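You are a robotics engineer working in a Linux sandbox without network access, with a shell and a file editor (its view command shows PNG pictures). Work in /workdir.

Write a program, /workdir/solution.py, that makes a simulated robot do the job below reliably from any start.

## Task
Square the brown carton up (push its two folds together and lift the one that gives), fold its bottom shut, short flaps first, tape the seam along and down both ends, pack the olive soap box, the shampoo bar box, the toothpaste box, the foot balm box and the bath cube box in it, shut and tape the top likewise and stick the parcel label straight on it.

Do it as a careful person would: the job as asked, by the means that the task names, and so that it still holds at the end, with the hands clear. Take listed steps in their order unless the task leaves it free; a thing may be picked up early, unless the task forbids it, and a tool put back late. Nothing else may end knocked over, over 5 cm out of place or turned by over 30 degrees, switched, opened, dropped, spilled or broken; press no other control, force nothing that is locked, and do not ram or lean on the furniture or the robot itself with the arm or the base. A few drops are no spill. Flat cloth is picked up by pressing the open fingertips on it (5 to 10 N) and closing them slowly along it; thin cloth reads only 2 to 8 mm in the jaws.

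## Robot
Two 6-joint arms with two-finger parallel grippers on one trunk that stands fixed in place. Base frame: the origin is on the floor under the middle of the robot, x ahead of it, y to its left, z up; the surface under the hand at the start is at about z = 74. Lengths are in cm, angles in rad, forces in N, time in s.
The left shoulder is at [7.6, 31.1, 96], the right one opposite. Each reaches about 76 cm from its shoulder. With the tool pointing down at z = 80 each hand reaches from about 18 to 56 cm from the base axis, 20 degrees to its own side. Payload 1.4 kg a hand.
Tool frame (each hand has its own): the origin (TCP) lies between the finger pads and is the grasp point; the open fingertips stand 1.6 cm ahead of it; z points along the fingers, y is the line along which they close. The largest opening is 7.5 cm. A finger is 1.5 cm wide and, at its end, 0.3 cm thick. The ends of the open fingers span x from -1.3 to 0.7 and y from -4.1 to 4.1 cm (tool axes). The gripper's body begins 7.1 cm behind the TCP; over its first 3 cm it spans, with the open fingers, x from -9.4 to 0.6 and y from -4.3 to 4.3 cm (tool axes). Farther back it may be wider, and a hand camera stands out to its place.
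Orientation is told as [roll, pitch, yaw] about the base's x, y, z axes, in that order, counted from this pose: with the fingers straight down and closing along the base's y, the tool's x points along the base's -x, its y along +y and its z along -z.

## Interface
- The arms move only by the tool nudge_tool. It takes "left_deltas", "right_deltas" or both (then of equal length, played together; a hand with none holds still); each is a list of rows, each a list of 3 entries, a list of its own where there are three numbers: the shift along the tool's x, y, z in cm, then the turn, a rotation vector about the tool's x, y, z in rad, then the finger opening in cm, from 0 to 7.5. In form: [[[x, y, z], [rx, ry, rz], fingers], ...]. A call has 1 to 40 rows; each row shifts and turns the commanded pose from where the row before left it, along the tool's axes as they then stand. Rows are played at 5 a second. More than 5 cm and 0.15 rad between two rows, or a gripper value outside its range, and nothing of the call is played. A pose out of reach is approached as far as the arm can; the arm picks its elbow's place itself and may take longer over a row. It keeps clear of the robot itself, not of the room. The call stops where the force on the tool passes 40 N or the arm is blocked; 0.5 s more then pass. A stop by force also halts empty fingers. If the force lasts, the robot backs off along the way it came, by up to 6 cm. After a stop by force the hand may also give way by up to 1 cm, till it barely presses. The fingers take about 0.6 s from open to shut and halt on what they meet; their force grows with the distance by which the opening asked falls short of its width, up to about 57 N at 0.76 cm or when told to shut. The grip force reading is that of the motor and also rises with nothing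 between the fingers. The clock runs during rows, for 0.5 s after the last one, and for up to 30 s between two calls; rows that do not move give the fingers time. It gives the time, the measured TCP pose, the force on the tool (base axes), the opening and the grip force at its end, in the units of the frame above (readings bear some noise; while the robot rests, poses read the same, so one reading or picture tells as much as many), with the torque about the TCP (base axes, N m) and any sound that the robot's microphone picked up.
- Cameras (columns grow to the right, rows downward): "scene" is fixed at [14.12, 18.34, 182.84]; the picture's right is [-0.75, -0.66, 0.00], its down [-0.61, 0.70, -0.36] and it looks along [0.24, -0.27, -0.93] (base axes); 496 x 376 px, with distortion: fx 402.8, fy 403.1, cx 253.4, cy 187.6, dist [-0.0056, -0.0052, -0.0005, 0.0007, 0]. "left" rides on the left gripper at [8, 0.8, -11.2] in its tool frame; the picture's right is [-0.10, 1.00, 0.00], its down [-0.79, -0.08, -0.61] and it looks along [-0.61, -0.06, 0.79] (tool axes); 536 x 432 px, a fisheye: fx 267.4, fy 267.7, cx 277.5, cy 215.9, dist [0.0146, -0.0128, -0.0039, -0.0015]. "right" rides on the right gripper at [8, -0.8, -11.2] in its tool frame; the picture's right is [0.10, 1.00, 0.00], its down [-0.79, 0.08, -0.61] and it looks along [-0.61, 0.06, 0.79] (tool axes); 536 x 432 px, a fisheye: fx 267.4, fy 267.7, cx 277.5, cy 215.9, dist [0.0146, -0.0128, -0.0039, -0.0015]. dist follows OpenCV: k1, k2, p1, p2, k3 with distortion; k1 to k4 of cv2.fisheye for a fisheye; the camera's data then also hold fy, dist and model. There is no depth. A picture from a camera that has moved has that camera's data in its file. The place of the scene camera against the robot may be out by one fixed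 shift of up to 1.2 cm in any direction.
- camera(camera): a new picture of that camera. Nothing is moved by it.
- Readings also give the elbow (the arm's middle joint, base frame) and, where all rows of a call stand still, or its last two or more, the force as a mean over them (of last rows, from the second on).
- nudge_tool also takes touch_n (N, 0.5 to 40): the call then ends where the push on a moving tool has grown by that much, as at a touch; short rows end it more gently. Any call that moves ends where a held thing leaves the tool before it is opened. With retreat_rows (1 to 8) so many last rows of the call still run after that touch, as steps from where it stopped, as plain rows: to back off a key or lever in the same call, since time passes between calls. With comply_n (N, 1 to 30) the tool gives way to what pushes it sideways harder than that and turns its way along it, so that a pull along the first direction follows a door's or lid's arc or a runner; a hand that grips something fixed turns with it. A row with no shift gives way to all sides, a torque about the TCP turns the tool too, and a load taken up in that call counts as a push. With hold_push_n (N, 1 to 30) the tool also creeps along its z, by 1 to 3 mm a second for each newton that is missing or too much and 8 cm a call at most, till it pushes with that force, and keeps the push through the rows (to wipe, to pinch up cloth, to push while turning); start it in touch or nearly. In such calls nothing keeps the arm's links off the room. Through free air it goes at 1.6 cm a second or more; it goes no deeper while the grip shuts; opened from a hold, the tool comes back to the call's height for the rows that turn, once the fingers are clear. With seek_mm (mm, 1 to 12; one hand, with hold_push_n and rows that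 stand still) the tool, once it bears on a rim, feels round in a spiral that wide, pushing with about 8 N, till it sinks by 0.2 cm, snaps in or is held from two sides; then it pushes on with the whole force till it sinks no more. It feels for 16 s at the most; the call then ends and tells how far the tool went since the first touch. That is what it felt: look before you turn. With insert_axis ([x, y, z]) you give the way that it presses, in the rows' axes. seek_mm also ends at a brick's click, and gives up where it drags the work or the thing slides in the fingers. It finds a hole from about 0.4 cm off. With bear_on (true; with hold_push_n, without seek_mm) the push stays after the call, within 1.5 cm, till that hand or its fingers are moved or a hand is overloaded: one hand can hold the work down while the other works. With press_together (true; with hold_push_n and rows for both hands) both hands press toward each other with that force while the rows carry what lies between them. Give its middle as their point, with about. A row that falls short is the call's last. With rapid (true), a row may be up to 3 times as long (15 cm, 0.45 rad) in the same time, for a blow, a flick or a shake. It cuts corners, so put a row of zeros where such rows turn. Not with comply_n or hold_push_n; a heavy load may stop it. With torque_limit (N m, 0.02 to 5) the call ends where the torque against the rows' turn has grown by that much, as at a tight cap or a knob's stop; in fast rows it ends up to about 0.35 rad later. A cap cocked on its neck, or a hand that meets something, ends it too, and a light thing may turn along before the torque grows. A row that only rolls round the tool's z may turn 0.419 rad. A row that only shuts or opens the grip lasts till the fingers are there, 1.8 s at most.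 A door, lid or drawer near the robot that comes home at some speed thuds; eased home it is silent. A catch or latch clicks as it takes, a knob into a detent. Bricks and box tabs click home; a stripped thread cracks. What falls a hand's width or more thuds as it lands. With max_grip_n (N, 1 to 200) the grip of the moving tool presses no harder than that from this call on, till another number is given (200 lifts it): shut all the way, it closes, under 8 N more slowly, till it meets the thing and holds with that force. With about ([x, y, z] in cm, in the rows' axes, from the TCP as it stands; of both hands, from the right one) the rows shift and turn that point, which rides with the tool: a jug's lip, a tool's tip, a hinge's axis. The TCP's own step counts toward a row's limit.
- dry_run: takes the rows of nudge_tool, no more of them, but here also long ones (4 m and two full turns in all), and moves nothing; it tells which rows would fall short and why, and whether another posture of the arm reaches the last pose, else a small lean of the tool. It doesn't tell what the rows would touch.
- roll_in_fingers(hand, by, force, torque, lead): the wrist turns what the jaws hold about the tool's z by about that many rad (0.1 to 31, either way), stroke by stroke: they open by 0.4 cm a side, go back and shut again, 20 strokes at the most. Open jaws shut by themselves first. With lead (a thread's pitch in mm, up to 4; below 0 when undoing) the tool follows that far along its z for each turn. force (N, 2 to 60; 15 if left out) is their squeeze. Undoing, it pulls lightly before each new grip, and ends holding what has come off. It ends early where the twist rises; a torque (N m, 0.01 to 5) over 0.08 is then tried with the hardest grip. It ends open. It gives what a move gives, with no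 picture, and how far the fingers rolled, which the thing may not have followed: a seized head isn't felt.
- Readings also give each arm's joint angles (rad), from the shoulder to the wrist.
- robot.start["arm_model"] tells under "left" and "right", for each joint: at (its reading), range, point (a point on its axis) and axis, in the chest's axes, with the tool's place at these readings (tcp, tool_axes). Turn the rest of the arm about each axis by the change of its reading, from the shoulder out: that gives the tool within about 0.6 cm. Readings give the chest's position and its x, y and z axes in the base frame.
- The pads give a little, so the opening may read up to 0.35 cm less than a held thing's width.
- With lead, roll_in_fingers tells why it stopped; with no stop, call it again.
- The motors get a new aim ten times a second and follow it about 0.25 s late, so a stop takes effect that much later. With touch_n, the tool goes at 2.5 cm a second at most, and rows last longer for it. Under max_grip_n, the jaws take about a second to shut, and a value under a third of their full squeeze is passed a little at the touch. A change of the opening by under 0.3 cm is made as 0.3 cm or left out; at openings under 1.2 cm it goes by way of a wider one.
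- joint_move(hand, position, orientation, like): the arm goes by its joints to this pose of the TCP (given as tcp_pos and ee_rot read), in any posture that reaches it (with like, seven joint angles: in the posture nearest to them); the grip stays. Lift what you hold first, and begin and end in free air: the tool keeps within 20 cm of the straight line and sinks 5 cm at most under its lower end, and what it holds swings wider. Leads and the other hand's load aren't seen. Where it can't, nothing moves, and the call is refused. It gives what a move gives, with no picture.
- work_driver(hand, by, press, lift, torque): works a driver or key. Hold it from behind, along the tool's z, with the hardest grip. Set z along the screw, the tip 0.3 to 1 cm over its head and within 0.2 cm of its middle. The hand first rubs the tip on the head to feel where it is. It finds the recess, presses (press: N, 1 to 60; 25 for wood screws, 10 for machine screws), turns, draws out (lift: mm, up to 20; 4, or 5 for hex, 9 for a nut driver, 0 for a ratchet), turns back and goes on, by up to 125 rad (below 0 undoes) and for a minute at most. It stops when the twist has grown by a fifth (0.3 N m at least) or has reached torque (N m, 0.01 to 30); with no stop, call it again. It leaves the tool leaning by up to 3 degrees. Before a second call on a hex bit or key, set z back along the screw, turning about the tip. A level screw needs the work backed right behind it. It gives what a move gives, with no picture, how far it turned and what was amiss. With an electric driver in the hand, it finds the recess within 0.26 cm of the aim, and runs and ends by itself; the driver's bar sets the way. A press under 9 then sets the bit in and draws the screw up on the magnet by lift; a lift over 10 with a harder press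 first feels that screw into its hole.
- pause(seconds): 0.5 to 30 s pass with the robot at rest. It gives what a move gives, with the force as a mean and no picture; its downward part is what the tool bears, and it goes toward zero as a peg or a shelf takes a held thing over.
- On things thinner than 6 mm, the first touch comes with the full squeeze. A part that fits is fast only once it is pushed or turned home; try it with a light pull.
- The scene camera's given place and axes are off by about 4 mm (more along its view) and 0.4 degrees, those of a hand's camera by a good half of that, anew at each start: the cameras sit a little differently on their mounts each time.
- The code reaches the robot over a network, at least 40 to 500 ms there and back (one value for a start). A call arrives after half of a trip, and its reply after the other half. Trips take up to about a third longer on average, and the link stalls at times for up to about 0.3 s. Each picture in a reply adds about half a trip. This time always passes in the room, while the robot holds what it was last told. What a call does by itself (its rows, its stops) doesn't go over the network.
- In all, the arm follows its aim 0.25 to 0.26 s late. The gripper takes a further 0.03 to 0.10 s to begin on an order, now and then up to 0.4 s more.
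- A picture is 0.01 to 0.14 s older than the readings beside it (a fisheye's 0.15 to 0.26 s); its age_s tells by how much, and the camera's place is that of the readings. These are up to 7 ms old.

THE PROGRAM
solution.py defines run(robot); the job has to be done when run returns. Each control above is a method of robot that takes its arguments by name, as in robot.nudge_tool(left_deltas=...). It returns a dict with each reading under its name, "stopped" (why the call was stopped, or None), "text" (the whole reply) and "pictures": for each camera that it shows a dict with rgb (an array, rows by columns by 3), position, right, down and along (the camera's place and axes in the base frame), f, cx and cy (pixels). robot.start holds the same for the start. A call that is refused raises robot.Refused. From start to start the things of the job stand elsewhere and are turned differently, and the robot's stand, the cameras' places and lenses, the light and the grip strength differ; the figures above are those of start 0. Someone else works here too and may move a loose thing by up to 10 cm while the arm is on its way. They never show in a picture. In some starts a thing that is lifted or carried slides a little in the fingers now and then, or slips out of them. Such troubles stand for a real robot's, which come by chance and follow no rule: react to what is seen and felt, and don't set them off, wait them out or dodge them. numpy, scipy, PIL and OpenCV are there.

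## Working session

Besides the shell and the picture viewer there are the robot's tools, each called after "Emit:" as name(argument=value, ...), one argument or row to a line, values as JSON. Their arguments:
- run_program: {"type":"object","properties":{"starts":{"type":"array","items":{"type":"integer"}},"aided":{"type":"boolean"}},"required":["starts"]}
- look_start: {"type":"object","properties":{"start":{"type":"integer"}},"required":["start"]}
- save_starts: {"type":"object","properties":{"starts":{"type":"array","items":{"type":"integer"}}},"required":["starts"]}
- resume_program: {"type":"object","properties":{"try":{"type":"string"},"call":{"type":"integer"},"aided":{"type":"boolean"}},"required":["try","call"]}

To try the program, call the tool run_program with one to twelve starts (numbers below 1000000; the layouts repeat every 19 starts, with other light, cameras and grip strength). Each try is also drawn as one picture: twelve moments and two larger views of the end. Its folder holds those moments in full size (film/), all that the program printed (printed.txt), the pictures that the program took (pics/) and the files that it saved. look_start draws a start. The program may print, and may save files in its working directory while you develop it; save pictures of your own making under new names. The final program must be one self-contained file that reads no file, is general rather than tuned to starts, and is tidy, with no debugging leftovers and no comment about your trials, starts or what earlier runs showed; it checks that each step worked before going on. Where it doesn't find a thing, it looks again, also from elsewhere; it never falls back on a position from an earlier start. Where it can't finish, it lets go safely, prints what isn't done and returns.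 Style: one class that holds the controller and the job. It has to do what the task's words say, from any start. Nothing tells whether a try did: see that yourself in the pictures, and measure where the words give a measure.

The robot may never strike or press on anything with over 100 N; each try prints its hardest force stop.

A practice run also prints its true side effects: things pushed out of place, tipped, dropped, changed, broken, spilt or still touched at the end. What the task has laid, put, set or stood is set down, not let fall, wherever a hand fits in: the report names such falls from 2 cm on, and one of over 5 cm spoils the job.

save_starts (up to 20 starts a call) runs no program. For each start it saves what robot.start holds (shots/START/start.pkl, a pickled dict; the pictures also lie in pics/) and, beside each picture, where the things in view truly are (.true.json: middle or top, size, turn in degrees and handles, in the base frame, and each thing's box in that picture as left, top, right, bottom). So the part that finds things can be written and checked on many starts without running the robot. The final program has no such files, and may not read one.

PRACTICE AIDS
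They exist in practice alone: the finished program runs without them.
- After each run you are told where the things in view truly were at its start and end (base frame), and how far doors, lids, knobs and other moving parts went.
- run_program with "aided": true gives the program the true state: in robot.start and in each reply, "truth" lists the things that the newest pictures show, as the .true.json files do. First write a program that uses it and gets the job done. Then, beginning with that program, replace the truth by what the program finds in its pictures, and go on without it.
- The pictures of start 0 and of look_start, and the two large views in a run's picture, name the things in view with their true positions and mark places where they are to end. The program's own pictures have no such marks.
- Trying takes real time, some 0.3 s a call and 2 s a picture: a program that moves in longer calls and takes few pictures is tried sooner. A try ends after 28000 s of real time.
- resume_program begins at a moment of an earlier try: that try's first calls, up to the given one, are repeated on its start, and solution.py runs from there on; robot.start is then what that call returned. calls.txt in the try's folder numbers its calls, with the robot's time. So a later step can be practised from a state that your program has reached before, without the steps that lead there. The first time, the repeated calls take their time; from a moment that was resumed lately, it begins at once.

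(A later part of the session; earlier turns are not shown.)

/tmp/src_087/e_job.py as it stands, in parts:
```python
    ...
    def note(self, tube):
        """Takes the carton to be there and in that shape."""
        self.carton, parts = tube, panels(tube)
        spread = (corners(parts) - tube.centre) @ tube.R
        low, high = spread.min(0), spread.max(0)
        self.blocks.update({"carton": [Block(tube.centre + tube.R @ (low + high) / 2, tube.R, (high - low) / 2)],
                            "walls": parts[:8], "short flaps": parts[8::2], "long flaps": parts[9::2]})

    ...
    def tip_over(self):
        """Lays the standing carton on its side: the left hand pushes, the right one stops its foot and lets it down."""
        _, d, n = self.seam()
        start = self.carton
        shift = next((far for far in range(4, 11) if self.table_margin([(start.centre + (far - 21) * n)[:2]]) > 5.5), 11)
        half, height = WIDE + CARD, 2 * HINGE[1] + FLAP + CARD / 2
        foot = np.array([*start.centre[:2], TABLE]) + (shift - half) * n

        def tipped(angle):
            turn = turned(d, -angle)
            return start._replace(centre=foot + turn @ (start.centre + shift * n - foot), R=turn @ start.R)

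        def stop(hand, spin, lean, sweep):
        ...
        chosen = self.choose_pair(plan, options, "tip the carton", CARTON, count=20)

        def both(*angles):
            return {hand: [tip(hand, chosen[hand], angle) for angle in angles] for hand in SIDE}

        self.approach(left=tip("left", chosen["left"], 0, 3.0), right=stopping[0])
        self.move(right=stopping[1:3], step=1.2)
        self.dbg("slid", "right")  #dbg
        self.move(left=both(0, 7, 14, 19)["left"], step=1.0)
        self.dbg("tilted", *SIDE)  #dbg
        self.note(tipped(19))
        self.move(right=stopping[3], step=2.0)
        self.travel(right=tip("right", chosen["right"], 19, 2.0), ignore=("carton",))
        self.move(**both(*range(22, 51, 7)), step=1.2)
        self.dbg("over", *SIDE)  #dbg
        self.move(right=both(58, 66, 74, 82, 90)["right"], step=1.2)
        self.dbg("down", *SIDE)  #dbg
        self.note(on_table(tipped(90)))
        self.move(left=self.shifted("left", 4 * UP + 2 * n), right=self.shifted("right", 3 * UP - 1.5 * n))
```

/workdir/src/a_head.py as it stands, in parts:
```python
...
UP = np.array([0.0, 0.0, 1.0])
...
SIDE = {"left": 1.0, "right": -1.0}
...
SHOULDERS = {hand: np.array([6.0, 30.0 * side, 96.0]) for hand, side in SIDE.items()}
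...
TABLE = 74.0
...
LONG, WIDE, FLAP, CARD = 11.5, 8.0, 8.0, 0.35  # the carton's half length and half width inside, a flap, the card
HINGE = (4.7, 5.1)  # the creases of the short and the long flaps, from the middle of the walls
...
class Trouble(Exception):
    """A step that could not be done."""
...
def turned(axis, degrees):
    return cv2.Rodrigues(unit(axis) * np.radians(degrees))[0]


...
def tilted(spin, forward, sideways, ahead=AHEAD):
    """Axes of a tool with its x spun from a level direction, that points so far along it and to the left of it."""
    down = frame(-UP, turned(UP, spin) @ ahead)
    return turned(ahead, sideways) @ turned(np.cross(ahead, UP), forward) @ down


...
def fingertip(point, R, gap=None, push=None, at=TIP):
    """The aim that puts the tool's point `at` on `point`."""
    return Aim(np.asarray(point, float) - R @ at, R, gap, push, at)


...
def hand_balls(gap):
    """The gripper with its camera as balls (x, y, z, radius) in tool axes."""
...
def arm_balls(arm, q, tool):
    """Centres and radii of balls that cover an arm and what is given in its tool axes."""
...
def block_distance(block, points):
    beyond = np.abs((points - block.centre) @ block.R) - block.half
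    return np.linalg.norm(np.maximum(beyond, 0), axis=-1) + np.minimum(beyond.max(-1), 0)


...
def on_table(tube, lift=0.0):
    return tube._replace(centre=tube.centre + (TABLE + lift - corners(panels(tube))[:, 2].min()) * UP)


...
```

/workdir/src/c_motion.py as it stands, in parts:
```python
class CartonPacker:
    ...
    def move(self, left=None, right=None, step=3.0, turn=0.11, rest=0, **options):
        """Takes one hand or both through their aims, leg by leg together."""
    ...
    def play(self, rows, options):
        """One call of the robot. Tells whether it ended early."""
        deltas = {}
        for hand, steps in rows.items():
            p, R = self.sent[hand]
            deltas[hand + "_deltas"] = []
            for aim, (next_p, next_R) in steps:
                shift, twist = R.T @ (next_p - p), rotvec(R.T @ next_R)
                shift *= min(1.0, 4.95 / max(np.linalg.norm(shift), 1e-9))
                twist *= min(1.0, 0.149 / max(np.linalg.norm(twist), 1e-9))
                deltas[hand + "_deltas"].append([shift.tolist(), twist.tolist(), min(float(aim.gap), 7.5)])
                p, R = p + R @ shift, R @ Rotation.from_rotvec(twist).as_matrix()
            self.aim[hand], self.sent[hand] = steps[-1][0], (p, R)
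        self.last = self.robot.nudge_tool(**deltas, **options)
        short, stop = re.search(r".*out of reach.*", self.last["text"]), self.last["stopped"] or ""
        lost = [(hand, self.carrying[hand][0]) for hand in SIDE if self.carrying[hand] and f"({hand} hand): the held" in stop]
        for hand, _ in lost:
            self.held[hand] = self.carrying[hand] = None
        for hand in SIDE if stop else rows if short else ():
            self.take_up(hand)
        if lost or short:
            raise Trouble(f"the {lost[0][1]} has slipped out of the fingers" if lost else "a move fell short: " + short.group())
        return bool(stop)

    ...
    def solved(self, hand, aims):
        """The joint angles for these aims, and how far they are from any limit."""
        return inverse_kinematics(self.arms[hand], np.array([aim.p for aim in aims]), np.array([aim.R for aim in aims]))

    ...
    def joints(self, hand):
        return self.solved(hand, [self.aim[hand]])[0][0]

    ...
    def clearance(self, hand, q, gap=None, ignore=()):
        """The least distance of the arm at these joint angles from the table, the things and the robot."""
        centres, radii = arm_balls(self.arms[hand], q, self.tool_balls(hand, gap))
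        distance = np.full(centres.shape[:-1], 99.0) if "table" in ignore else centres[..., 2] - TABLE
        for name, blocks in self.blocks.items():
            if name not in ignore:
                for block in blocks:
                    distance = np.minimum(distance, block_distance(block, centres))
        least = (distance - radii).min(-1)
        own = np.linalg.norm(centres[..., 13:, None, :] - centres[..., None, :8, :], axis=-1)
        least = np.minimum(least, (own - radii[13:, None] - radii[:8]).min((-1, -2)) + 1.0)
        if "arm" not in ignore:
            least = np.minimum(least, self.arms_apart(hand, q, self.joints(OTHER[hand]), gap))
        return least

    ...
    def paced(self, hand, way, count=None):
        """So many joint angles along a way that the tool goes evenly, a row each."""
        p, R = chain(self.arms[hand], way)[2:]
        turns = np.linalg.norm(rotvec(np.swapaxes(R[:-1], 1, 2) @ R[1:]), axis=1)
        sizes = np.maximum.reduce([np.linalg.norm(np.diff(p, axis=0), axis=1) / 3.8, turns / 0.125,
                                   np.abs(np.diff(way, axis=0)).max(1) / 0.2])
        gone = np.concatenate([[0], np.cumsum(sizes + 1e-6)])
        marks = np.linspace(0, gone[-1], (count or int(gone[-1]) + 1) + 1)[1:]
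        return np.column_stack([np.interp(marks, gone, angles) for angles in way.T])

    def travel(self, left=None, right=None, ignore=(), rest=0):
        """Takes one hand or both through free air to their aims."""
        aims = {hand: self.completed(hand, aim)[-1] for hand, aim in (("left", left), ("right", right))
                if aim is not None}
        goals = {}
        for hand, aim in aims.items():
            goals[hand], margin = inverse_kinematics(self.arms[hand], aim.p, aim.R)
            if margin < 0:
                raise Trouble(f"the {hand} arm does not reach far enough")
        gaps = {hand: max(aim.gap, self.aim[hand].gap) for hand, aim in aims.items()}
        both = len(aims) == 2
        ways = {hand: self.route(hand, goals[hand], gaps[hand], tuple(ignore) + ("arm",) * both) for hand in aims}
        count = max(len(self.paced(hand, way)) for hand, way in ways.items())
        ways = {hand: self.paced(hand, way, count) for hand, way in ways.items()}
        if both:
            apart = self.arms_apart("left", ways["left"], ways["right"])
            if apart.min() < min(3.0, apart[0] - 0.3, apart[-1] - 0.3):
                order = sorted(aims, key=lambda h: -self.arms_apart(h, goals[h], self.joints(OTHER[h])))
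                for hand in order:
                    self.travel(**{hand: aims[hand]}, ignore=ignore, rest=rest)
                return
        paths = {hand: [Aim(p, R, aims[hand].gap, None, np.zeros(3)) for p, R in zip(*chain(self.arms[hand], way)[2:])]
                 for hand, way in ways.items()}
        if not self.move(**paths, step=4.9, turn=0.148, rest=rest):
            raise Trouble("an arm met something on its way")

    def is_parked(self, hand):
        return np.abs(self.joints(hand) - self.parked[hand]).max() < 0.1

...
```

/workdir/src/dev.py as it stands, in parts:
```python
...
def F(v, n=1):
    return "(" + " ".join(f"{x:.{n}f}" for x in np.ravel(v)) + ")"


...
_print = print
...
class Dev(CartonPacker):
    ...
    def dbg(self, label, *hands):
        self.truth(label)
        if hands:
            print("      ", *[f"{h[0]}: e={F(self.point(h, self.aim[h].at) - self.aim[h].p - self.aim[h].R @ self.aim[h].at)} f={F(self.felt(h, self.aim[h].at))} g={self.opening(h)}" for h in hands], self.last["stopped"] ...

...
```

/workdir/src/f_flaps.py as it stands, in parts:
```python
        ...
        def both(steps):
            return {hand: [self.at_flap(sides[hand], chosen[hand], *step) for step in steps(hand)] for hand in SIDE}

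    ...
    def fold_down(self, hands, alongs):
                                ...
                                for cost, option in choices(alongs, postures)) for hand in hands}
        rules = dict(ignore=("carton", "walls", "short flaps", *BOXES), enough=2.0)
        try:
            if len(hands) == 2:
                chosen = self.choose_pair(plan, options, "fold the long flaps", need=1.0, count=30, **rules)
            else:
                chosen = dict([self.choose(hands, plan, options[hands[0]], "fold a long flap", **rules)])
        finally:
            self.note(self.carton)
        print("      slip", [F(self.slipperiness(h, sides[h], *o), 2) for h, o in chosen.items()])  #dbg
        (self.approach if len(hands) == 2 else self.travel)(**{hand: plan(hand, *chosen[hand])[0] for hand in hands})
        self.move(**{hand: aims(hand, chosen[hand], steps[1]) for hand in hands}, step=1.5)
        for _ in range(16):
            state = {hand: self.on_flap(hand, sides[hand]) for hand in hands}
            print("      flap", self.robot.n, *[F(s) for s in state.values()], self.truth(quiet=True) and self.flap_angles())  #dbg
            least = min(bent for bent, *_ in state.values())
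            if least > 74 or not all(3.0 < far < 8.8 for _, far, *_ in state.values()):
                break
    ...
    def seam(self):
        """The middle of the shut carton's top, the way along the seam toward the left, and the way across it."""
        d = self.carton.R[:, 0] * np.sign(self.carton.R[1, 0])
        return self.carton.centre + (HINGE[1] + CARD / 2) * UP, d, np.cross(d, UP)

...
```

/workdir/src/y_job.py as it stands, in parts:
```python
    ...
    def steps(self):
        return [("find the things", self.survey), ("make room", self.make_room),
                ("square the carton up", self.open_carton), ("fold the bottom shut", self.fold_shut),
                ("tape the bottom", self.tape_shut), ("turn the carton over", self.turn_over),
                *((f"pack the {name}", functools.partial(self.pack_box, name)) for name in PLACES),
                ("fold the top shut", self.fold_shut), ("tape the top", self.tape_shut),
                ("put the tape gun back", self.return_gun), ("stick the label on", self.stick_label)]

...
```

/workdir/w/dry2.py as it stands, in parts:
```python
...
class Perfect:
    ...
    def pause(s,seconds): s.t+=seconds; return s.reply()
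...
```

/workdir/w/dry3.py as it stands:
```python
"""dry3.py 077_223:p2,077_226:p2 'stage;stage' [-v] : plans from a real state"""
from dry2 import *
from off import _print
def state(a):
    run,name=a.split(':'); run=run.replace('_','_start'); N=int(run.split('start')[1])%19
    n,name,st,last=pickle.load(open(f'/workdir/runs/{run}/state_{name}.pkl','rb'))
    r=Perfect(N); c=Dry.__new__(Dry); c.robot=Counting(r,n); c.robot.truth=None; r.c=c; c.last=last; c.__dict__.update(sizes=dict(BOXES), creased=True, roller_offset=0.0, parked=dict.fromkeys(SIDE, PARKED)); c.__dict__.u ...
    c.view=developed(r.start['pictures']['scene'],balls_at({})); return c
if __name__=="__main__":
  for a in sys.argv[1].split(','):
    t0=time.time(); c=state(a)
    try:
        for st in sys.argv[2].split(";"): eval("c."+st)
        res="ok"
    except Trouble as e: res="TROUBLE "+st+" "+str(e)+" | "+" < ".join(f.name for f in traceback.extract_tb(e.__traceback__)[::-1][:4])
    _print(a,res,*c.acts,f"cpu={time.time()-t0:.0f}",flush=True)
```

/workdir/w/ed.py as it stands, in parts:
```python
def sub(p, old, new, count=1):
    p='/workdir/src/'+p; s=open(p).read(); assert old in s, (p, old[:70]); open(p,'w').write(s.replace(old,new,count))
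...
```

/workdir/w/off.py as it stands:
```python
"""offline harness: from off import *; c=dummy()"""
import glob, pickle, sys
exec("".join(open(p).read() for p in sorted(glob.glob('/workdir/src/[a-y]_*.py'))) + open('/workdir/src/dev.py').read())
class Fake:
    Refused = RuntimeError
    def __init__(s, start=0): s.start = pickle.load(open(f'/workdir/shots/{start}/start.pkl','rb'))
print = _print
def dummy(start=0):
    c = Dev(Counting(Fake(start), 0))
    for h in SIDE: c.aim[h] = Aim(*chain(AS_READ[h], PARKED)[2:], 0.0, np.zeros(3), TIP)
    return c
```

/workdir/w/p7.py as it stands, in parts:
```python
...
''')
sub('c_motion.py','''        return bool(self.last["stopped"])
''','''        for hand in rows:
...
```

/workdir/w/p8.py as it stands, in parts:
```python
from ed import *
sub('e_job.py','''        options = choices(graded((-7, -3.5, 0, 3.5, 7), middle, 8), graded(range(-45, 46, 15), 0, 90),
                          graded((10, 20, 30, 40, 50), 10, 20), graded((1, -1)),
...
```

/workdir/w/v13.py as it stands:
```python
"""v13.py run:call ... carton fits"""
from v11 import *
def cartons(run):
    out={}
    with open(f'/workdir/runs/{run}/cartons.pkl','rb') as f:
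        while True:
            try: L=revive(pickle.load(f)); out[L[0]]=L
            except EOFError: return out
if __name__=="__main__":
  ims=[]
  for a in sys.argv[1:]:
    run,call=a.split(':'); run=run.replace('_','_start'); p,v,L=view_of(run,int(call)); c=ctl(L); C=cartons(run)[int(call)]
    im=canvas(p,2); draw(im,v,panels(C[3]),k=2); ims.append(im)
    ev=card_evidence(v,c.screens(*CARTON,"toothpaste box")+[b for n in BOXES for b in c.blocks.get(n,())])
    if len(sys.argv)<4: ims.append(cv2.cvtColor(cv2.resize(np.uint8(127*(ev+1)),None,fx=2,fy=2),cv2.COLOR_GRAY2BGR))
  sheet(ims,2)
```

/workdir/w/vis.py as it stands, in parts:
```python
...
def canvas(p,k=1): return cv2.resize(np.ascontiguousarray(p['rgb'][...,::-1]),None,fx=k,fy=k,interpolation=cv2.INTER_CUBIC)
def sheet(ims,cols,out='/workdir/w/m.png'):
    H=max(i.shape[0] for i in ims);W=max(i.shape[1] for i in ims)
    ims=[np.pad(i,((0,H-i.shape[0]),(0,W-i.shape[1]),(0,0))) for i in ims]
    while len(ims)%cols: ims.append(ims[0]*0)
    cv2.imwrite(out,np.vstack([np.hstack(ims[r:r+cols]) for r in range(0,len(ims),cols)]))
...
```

```bash
cd /workdir && cat > w/t80.py <<'E'
from dry3 import *
from off import _print
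for a,opt in (("089_311:tape1",(90,50,0)),("089_323:tape1",(90,50,0)),("089_309:tape1",(60,50,0)),("089_324:tape1",(60,50,0)),("089_326:tape1",(60,50,0))):
    c=state(a); _,d,n=c.seam(); start=c.carton
    for shift in (4,6):
        half, height = WIDE + CARD, 2 * HINGE[1] + FLAP + CARD / 2
        foot = np.array([*start.centre[:2], TABLE]) + (shift - half) * n
        spot=(2 * half - 4.5) * n + (height + 1.8) * UP
        aim=fingertip(foot + turned(d, -90) @ spot, tilted(*opt, n), 0.0)
        q=c.solved("right",[aim])[0][0]
        C,r=arm_balls(c.arms["right"],q,hand_balls(0))
        col=np.hypot(*(C[:,:2]-SHOULDERS["right"][:2]).T)-r
        k=10+np.argmin(col[10:]); bd=block_distance(c.blocks["robot"][0],C)-r; j=10+np.argmin(bd[10:])
        own = np.linalg.norm(C[13:, None, :] - C[None, :8, :], axis=-1)- r[13:, None] - r[:8]
        _print(a,shift,F(start.centre),"q",F(q,2),"col",k,F(col[k]),F(C[k]),"plate",j,F(bd[j]),F(C[j]),"own",F(own.min()))
E
w/py t80.py; grep -a "meet the robot" runs/074_start197/log.txt runs/075_start200/log.txt runs/077_start219/log.txt runs/080_start229/log.txt | grep -a '!!' | cut -c1-260 | head -8
```

```text
089_311:tape1 4 (39.6 -7.0 87.1) q (-0.59 -0.02 2.56 0.62 0.71 -0.06) col 32 (5.7) (13.3 -31.5 94.7) plate 32 (2.9) (13.3 -31.5 94.7) own (6.8)
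089_311:tape1 6 (39.6 -7.0 87.1) q (-0.49 -0.05 2.59 0.50 0.72 0.10) col 32 (6.6) (14.4 -29.8 94.7) plate 32 (2.9) (14.4 -29.8 94.7) own (7.0)
089_323:tape1 4 (40.1 -7.0 87.1) q (-0.61 0.01 2.55 0.62 0.69 -0.07) col 32 (5.5) (13.3 -30.9 94.7) plate 32 (2.9) (13.3 -30.9 94.7) own (6.8)
089_323:tape1 6 (40.1 -7.0 87.1) q (-0.51 -0.02 2.58 0.50 0.70 0.08) col 32 (6.6) (14.4 -29.2 94.7) plate 32 (2.9) (14.4 -29.2 94.7) own (7.0)
089_309:tape1 4 (39.5 -6.8 87.1) q (-0.69 0.16 2.48 0.68 0.71 0.28) col 32 (8.7) (16.5 -30.1 98.3) plate 28 (3.8) (21.4 -35.5 89.9) own (5.5)
089_309:tape1 6 (39.5 -6.8 87.1) q (-0.60 0.13 2.52 0.57 0.70 0.42) col 32 (9.9) (17.5 -28.4 98.3) plate 28 (4.8) (22.4 -33.8 89.9) own (6.5)
089_324:tape1 4 (39.9 -7.3 87.1) q (-0.69 0.14 2.51 0.65 0.66 0.34) col 32 (8.4) (16.2 -29.9 98.3) plate 28 (3.3) (20.9 -35.4 89.9) own (5.8)
089_324:tape1 6 (39.9 -7.3 87.1) q (-0.59 0.10 2.54 0.54 0.65 0.49) col 32 (9.6) (17.3 -28.2 98.3) plate 28 (4.4) (22.0 -33.7 89.9) own (6.9)
089_326:tape1 4 (39.7 -7.1 87.1) q (-0.63 0.11 2.53 0.62 0.69 0.38) col 32 (8.4) (16.2 -29.9 98.3) plate 28 (3.4) (21.0 -35.4 89.9) own (6.1)
089_326:tape1 6 (39.7 -7.1 87.1) q (-0.53 0.08 2.57 0.50 0.68 0.53) col 32 (9.6) (17.3 -28.2 98.3) plate 28 (4.4) (22.0 -33.7 89.9) own (7.1)
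runs/074_start197/log.txt:!! TROUBLE room 59 a move fell short: left hand out of reach, approached as far as the arm can: row 3 (row 3: the arm would meet the robot's body; short by 0.9 cm and 0.0 rad) | None | play < play < move < pick
runs/075_start200/log.txt:!! TROUBLE tape1 212 a move fell short: right hand out of reach, approached as far as the arm can: row 1 (row 1: the arm would meet the robot's body; short by 0.5 cm and 0.035 rad) | None | play < play < move < roll
runs/077_start219/log.txt:!! TROUBLE tape1 213 a move fell short: right hand out of reach, approached as far as the arm can: row 1 (row 1: the arm would meet the robot's body; short by 0.3 cm and 0.0 rad) | None | play < play < move < roll
runs/080_start229/log.txt:!! TROUBLE turn 287 a move fell short: right hand out of reach, approached as far as the arm can: row 1 (row 1: the arm would meet the robot's body; short by 0.9 cm and 0.0 rad) | None | play < play < move < tip_over
runs/080_start229/log.txt:!! TROUBLE turn 291 a move fell short: right hand out of reach, approached as far as the arm can: row 1 (row 1: the arm would meet the robot's body; short by 1.4 cm and 0.0 rad) | None | play < play < move < back_off
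runs/080_start229/log.txt:!! TROUBLE turn 295 a move fell short: right hand out of reach, approached as far as the arm can: row 1 (row 1: the arm would meet the robot's body; short by 1.4 cm and 0.0 rad) | None | play < play < move < back_off
runs/080_start229/log.txt:!! TROUBLE turn 298 a move fell short: right hand out of reach, approached as far as the arm can: row 1 (row 1: the arm would meet the robot's body; short by 1.4 cm and 0.0 rad) | None | play < play < move < back_off
runs/080_start229/log.txt:!! TROUBLE turn 301 a move fell short: right hand out of reach, approached as far as the arm can: row 1 (row 1: the arm would meet the robot's body; short by 1.4 cm and 0.0 rad) | None | play < play < move < back_off
```

```bash
cd /workdir && cat w/v20.py; sed -n 206,232p runs/089_start323/log.txt | cut -c1-220
```

```text
"""replay see_carton with tumbled hypotheses, each as the expected one: v20.py run:call,call"""
from v13 import *
import off
off.print=lambda *a: None
for a in sys.argv[1:]:
    run,calls=a.split(':'); run=run.replace('_','_start'); Ls=looks(run); Cs=cartons(run)
    for call in map(int,calls.split(',')):
        p,v,L=view_of(run,call,Ls); c=ctl(L); E=Cs[call][2]; c.look=lambda cam:v; c.park=lambda *a:None
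        if E.flaps[0]>30: E=E._replace(R=E.R*[1,-1,-1],shear=90.,shut=True,flaps=(0,0,0,0))
        res=[]
        for k,e in enumerate([E,*tumbled(E)]):
            c.carton=e; c.table=np.float32([[[40,0]]]); out=[]
            c.dbg_carton=lambda view,E,t,s,ag,sc: out.append(f"{F(t.centre[:2],0)} z{F(t.R[:,2],0)} {max(sc):.2f}/{len(sc)}")
            try: c.see_carton(*tumbled(e))
            except Trouble as x: out.append("FAIL")
            res+=out
        print(run[-3:],call,*res,sep=" | ",flush=True)
!! TROUBLE turn 246 a move fell short: right hand out of reach, approached as far as the arm can: row 14 (row 14: the arm would meet the robot's body; short by 1.2 cm and 0.0 rad) | None | play < play < move < tip_over
Trouble: a move fell short: right hand out of reach, approached as far as the arm can: row 14 (row 14: the arm would meet the robot's body; short by 1.2 cm and 0.0 rad).
      top -1 (1.00 0.00)
      top 0 (0.84 0.00)
      top 1 (1.00 0.00)
      top 0 (1.00 0.00)
   SEE[253] (35.0 -14.7 83.6) yaw -31 sh 90 fl (12 35 3 16) agree 0.95 sup 0.82 (0.81 1.13 0.90 1.10) | err (2.4 4.2) yaw 0.4 sh -0.0  [33.9, -16.6, 74.2] | exp (4.8 7.1) -3 0
   find[253s] gun 0.00/0.98/(-0.0) (48 -55 19) at (48.2 -54.8 19.3)
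   find[253s] olive s 0.00/0.80/(-0.0) (33 26 24) err (-0.3 0.4 0.4)
   find[253s] shampoo 0.00/0.88/(0.0) (35 40 109) err (-0.2 0.5 0.5)
   find[253s] toothpa 0.00/1.00/(0.0) (61 37 6) err (-0.4 0.4 -0.2)
   find[253s] foot ba 0.00/1.00/(-0.0) (46 43 105) err (-0.2 0.4 1.0)
   find[253s] bath cu 0.00/0.91/(-0.0) (47 30 128) err (-0.1 0.3 -0.1)
   choose stand the carton up [(-0.25, 'left', ((0, 30, 10, -1), -10.443818383031271, (40.0, 0.0)))]
      still (1.00 0.59)
  T259 gripped wall=88 bbf=90 btf=1 lbf=97 rbf=97 ([33.9, -16.6, 74.2], -31.0, 0) 
       l: e=(0.2 -0.1 -0.5) f=(0.2 0.5 1.0) g=0.0 
!! TROUBLE turn 259 the carton's flap is not in the fingers | None | stand_up < turn_over < attempt
Trouble: the carton's flap is not in the fingers.
      top 0 (1.00 0.00)
      top -1 (1.00 0.00)
      top 0 (0.84 0.00)
      top 1 (1.00 0.00)
   SEE[263] (36.4 -10.5 86.9) yaw -31 sh 90 fl (-11 30 8 -5) agree 0.94 sup 0.70 (1.11 0.79 1.01 0.90) | err (3.9 8.3) yaw -0.0 sh -0.0  [33.9, -16.6, 74.2] | exp (2.4 2.4) 0 0
   find[263s] gun 0.00/0.97/(-0.0) (48 -55 19) at (48.2 -54.8 19.3)
   find[263s] olive s 0.00/0.80/(0.0) (33 26 24) err (-0.3 0.4 0.5)
   find[263s] shampoo 0.00/0.88/(0.0) (35 40 109) err (-0.2 0.5 0.4)
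```

```bash
cd /workdir && sed -i 's/        res=\[\]/        k=np.argmax(np.abs(E.R[2,1:]))+1; z=UP*np.sign(E.R[2,k]); x=unit(E.R[:,0]*[1,1,0]); E=on_table(E._replace(R=np.column_stack([x,z,np.cross(x,z)] if k==1 else [x,np.cross(z,x),z])))\n        res=[]/' w/v20.py && w/py v20.py 089_323:253,263 089_311:256
```

```text
323 | 253 | (34 -17) z(1 1 0) 1.15/4 | (34 -17) z(1 1 0) 1.17/4 | (34 -17) z(1 1 0) 1.15/4 | (38 -10) z(-1 -1 0) 1.16/4
323 | 263 | (38 -10) z(-1 -1 0) 1.16/4 | (34 -17) z(1 1 -0) 1.15/4 | (34 -17) z(1 1 0) 1.17/4 | (34 -17) z(1 1 -0) 1.15/4
311 | 256 | (38 -10) z(-1 -1 -0) 1.18/4 | (38 -10) z(-1 -1 -0) 1.06/4 | (38 -10) z(-1 -1 -0) 1.18/4 | (38 -10) z(-1 -1 -0) 1.20/4
```

```bash
cd /workdir && cp -r src /tmp/src_089 && cat > /tmp/p1.py <<'E'
import sys; sys.path.insert(0,'/workdir/w')
from ed import *
sub('c_motion.py','''        for hand, _ in lost:
            self.held[hand] = self.carrying[hand] = None
''','''        for hand, _ in lost:
            self.held[hand] = self.carrying[hand] = None
        if stop:
            self.last = {**self.robot.pause(seconds=1), "text": self.last["text"], "stopped": stop}
''')
sub('c_motion.py','''        least = np.minimum(least, (own - radii[13:, None] - radii[:8]).min((-1, -2)) + 1.0)
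''','''        least = np.minimum(least, (own - radii[13:, None] - radii[:8]).min((-1, -2)) + 1.0)
        least = np.minimum(least, (np.linalg.norm(centres[..., 10:, :] - SHOULDERS[hand], axis=-1) - radii[10:]).min(-1) - 7.0)
''')
sub('c_motion.py','''        """So many joint angles along a way that the tool goes evenly, a row each."""''','''        """So many joint angles along a way, a row each, that the tool goes evenly and slows down at the end."""''')
sub('c_motion.py','''        marks = np.linspace(0, gone[-1], (count or int(gone[-1]) + 1) + 1)[1:]
''','''        steps = np.cumsum([*np.ones(max((count or int(gone[-1]) + 3) - 3, 0)), 0.6, 0.3, 0.1])
        marks = gone[-1] * steps / steps[-1]
''')
sub('c_motion.py','''        if not self.move(**paths, step=4.9, turn=0.148, rest=rest):
            raise Trouble("an arm met something on its way")
''','''        if not self.move(**paths, step=4.9, turn=0.148, rest=rest):
            nearly = all(np.abs(self.joints(hand) - goals[hand]).max() < 0.2 for hand in aims)
            if not (nearly and self.move(**aims, step=1.0, turn=0.04, rest=rest)):
                raise Trouble("an arm met something on its way")
''')
sub('e_job.py','for far in range(4, 11)','for far in range(5, 11)')
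sub('e_job.py','''        self.move(left=both(0, 7, 14, 19)["left"], step=1.0)
        self.dbg("tilted", *SIDE)  #dbg
        self.note(tipped(19))
''','''        self.move(left=both(0, 7, 14, 19)["left"], step=1.0)
        self.dbg("tilted", *SIDE)  #dbg
        self.note(tipped(19))
        self.carton = on_table(tipped(90))
''')
sub('e_job.py','''        self.note(on_table(tipped(90)))
''','''        self.note(self.carton)
''')
E
python3 /tmp/p1.py && cat src/f_flaps.py | sed -n 150,339p
```

```text
        the far one where a short flap stands up and has to be held down for it."""
        tube, sides = self.carton, self.ends(self.carton, 1)
        first = max(SIDE, key=lambda hand: tube.flaps[sides[hand]])
        beside = graded((-5, -3.5, -2), -5, 5)
        if tube.flaps[sides[first]] > 30:
            ways = self.fold_down([first], beside)
            ways.update(self.fold_down([OTHER[first]], beside))
        elif tube.shut:
            away = self.pin_short_flap()
            ways = self.fold_down(["left"], beside[:2])
            self.move(right=away, step=2.5)
            ways.update(self.fold_down(["right"], beside))
        else:
            ways = self.fold_down(list(SIDE), graded((0,)))
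        self.wait(2)
        self.move(**ways, step=2.0)
        self.let_flaps_up()

    def seam(self):
        """The middle of the shut carton's top, the way along the seam toward the left, and the way across it."""
        d = self.carton.R[:, 0] * np.sign(self.carton.R[1, 0])
        return self.carton.centre + (HINGE[1] + CARD / 2) * UP, d, np.cross(d, UP)

    def hold_seam(self):
        """Presses both long flaps down with the left hand's two fingers."""
        top, d, _ = self.seam()

        def plan(hand, slant):
            return [fingertip(top + 7.5 * d + z * UP, leaning(-d, slant, d), gap, -push * UP, np.array([0.4, 0.0, 1.6]))
                    for z, gap, push in ((9, 7.5, 0), (4.5, 7.5, 0), (2.8, 6.6, 8), (0.1, 5.6, 16))]

        option = self.choose(["left"], plan, choices(graded(range(0, 51, 10), 30, 40)), "hold the flaps down",
                             ignore=CARTON)[1]
        aims = plan("left", *option)
        self.approach(left=aims[0], ignore=("carton",))
        self.creased = False
        self.move(left=aims[1:], step=1.2, rest=2)
        if abs(self.point("left", aims[-1].at)[2] - top[2]) > 1.4:
            raise Trouble("the long flaps are not flat under the fingers")
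        self.note(self.carton._replace(flaps=(90, 90, 90, 90)))

    def roller(self, along, height, lean, forward=0.0, down=0.0, aside=0.0):
        """The aim that has the gun's roller there at the seam, its handle leaning forward, with that push."""
        top, d, across = self.seam()
        R = turned(d, 3.5) @ turned(across, -lean) @ np.column_stack([-UP, -d, -across])
        spot = top + along * d + height * UP + (aside + self.roller_offset + self.roller_trim) * across
        return self.gun_aim(spot - R @ GUN_ROLLER, R)._replace(push=forward * d - down * UP)

    def roll(self, *steps, step=1.5):
        """Takes the roller through these steps. Gives where it is then read: along the seam and over the top."""
        self.move(right=[self.roller(*s) for s in steps], step=step, turn=0.08)
        self.dbg_roller(steps[-1])  #dbg
        top, d, _ = self.seam()
        off = self.point("right", self.aim["right"].at) - top
        return off @ d, off[2]

    def steer(self):
        """Makes up for how far the roller has strayed from the seam."""
        top, _, across = self.seam()
        astray = (self.point("right", self.aim["right"].at) - top) @ across - self.roller_offset
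        self.roller_trim = np.clip(self.roller_trim - 0.6 * astray, -1.5, 1.5)

    def roll_along(self, steps):
        """Takes the roller along the top, step by step, and back a little where no tape is heard to come off.
        Gives its height at the end."""
        k, silent, spare = 0, 0, 2
        while k < len(steps):
            z = self.roll(steps[k])[1]
            if abs(z - steps[k][1]) > 1.5:
                raise Trouble("the roller does not stay on the carton's top")
            self.steer()
            k, silent = k + 1, 0 if "rip" in self.last["text"] else silent + 1
            if silent == 3 and spare:
                k, silent, spare = max(k - 4, 0), -2, spare - 1
        return z

    def aim_roller(self):
        """Looks along the held seam with the left hand's camera, and makes up for how far the roller hangs beside it."""
        top, d, across = self.seam()
        view, aside = self.look("left"), np.arange(-6, 6.01, 0.1)

        def rows(image, middles):
            return sampled(image, project(view, np.array(middles)[:, None] + aside[:, None] * across))

        tape = rows(view.tint @ unit(TINTS["tape"]), [top - 8 * d + z * UP for z in np.arange(2.0, 6.1, 0.25)]) > 0.62
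        middles = [aside[row].mean() for row in tape if 38 < row.sum() < 62]
        light = rows(view.light, [top + along * d for along in range(-6, 1)]).mean(0)
        seam = aside[np.argmin(light - ndimage.median_filter(light, 15) + 0.02 * aside ** 2)]
        read = (self.point("right", self.aim["right"].at) - top) @ across
        print("      roller", F(tape.sum(1), 0), F(middles), "seam", F([seam, read, (light - ndimage.median_filter(light, 15)).min()], 2))  #dbg
        if len(middles) > 2:
            self.roller_offset = np.clip(seam + read - np.median(middles), -3, 3)

    def side_hold(self):
        """Aims for the left hand to press on the carton's top from the side, out of the gun's way."""
        top, d, across = self.seam()

        def plan(hand, along, spin, lean, sweep):
            R = tilted(spin, lean, sweep, -across)
            return [fingertip(top + along * d + 6.3 * across + z * UP, R, 0.0, -push * UP)
                    for z, push in ((3, 0), (0, 16))]

        later = self.solved("right", [self.roller(*s) for s in ((-2, 1.2, -5), (4, 1.2, 20), (10, 1.2, 42),
                                                                (13, -6, 50), (19, -6, 35))])[0]
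        options = choices(graded((-3, 0, 3), 0, 20), graded(range(0, 360, 45)), graded(range(0, 46, 15), 30, 100),
                          graded(range(-45, 46, 15), 0, 100))
        found = self.ranked("left", plan, options, (*CARTON, "arm"), count=60)
        if not found:
            raise Trouble("there is no way to hold the carton for the tape")
        return max(found, key=lambda f: f[0] + min(2.5, self.arms_apart(
            "right", later, self.solved("left", f[2])[0][1], None, 0.0).min()))[2]

    def tape(self):
        """Lays one strip up the right end, along the seam and down the left end, and pulls it off there."""
        d = self.seam()[1]
        end, leg = LONG + CARD + 1.2, 7.0
        self.roller_offset = self.roller_trim = 0.0
        steady = self.side_hold()
        self.travel(right=self.roller(-end - 3.5, 4, 8))
        self.hold_seam()
        self.dbg("hold", "left")  #dbg
        self.roll((-8, 4, -5), step=2.5)
        self.wait(0.5)
        self.aim_roller()
        _, level = self.roll((-8, 3.5, -5, 0, 0, -5.5), (-8, 1.2, -5, 0, 3, -5.5))
        if not -0.2 < level < 2.6:
            raise Trouble("the roller does not find the carton's top")
        self.roll((-8, level + 2, -5, 0, 0, -5.5), (-end - 3.5, level + 2, 6), (-end - 3.5, level - leg, -5), step=2.0)
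        wall, _ = self.roll((-end, level - leg, -5), (-end, level - leg, -5, 4.5))
        if abs(wall + end) > 2.5:
            raise Trouble("the roller does not find the carton's end")
        _, z = self.roll((wall, level - leg, -5, 7), (wall, level - 3.3, -5, 7, -1))
        self.roll((wall, 2 * level - 5.3 - z, -5, 6.5, -1))
        wall = max(wall, self.roll((wall, level - 2, -5, 0.8))[0] + 0.25)
        for over in (0.7, 1.4, 2.1):
            along, z = self.roll((wall, level + over, -5, 0.5, -0.5), (wall + 1.9 + over / 2, level + over, -5, 0, -0.5))
            if along > wall + 1.6 and self.roll((along, level, -5, 0.5, 2), (along, level, -5, 0.8, 9))[1] > level - 1.2:
                break
            self.roll((wall - 1, level - 2, -5))
        else:
            raise Trouble("the roller does not get onto the carton")
        self.roll_along([(along, level, -5, 1.2, 11) for along in wall + np.linspace(3.5, 9.5, 5)])
        self.move(left=self.shifted("left", 3 * UP + 1 * d))
        self.travel(left=steady[0]._replace(gap=0.0))
        self.move(left=steady[1], step=1.2)
        self.dbg("steady", "left")  #dbg
        far = wall + 2 * end
        leans, presses = (-1, 4, 10, 17, 25, 33, 42, 50), (11, 11, 11, 10.5, 10, 9.5, 9, 7.5)
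        level = self.roll_along([(along, level, lean, 1.2, press)
                                 for along, lean, press in zip(np.linspace(wall + 11, far - 4, 8), leans, presses)])
        for along in np.arange(far - 2.4, far + 3.5, 0.8):
            wall, z = self.roll((along, level, 50, 1, 7))
            if z < level - 1.2:
                break
        else:
            raise Trouble("the roller does not get off the carton")
        self.roller_trim = 0.0
        self.roll((wall, z, 50), (wall, level - 2.6, 50))
        wall, _ = self.roll((wall - 1.5, level - 2.6, 50, -3, 0.8))
        for down in (2.4, 4.5, leg + 0.6):
            self.steer()
            self.roll((wall, level - down, 50, -5, 0.9))
        self.roll((wall, level - leg, 50), (wall + 1.5, level - leg, 40))
        for out in (3, 5, 7, 9, 11):
            self.roll((wall + out, level - leg + 0.3 * out, 30))
            if "snap" in self.last["text"]:
                break
        self.move(left=steady[0])

    def taped(self):
        """Whether tape shows along the whole seam and down both ends."""
        above = self.see_carton(*part_shut(self.carton))
        top, d, across = self.seam()

        def shows(view, stations):
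            points = np.array(stations)[:, None] + np.linspace(-6.5, 6.5, 27)[:, None] * across
            tan = sampled(view.tint @ unit(TINTS["tape"]), project(view, points))
            strip, beside = np.sort(tan[:, 9:18])[:, -4], np.median(np.hstack([tan[:, :5], tan[:, -5:]]), axis=1)
            print("      tape", F(strip, 2), F(strip - beside, 2))  #dbg
            return bool(np.all(strip > beside + 0.08))

        if not shows(above, [top + along * d for along in range(-10, 11, 2)]):
            return False
        for hand, side in SIDE.items():
            edge = top + side * (LONG + CARD) * d
            if any(self.look_at(hand, edge - 4 * UP, far, face=side * d, slant=72.5) for far in (24, 20, 28)):
                if not shows(self.look(hand), [edge - down * UP for down in (1.5, 2.5, 3.5)]):
                    return False
            self.park(hand)
        return True
```

```bash
cd /workdir && awk '/^== tape2/,/^== gun/' runs/089_start302/log.txt | cut -c1-190 | head -120; grep -a -n "^==" runs/089_start302/log.txt
```

```text
== tape2 call 772 t=1846
   cpu 152
   find[773s] gun 0.66/0.99/(-0.0) (45 -51 28) at (44.5 -51.0 27.7)
   choose move the tape gun [(-0.0, 'right', (array([ 46.51080803, -49.25342529,  10.16178797]), (20, -1, 0)))]
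   find[775h] gun 0.00/0.89/(-0.2) (45 -51 28) err (-0.4 -0.6 -0.1)
      came down (1.39 -0.02)
  T779 gun wall=89 bbf=90 btf=90 rtf=90 ([46.6, -6.8, 79.2], -55.0, 90) 
       r: e=(-0.4 -0.8 1.0) f=(5.0 1.5 -3.7) g=2.17 
   laid[786] gun (47 -49 10) err (0.7 0.0 0.2)
   find[788s] gun 0.69/1.00/(-0.0) (45 -50 10) at (45.1 -49.5 9.5)
== gun call 788 t=1875
42:== survey call 50 t=124
87:== room call 118 t=313
145:== open call 178 t=488
177:== fold1 call 212 t=587
231:== tape1 call 279 t=732
262:== turn call 302 t=798
279:== p1 call 325 t=852
317:== p2 call 361 t=940
336:== p3 call 384 t=992
374:== p4 call 423 t=1088
395:== p5 call 446 t=1142
465:== fold2 call 503 t=1298
716:== tape2 call 772 t=1846
726:== gun call 788 t=1875
747:== label call 818 t=1938
```

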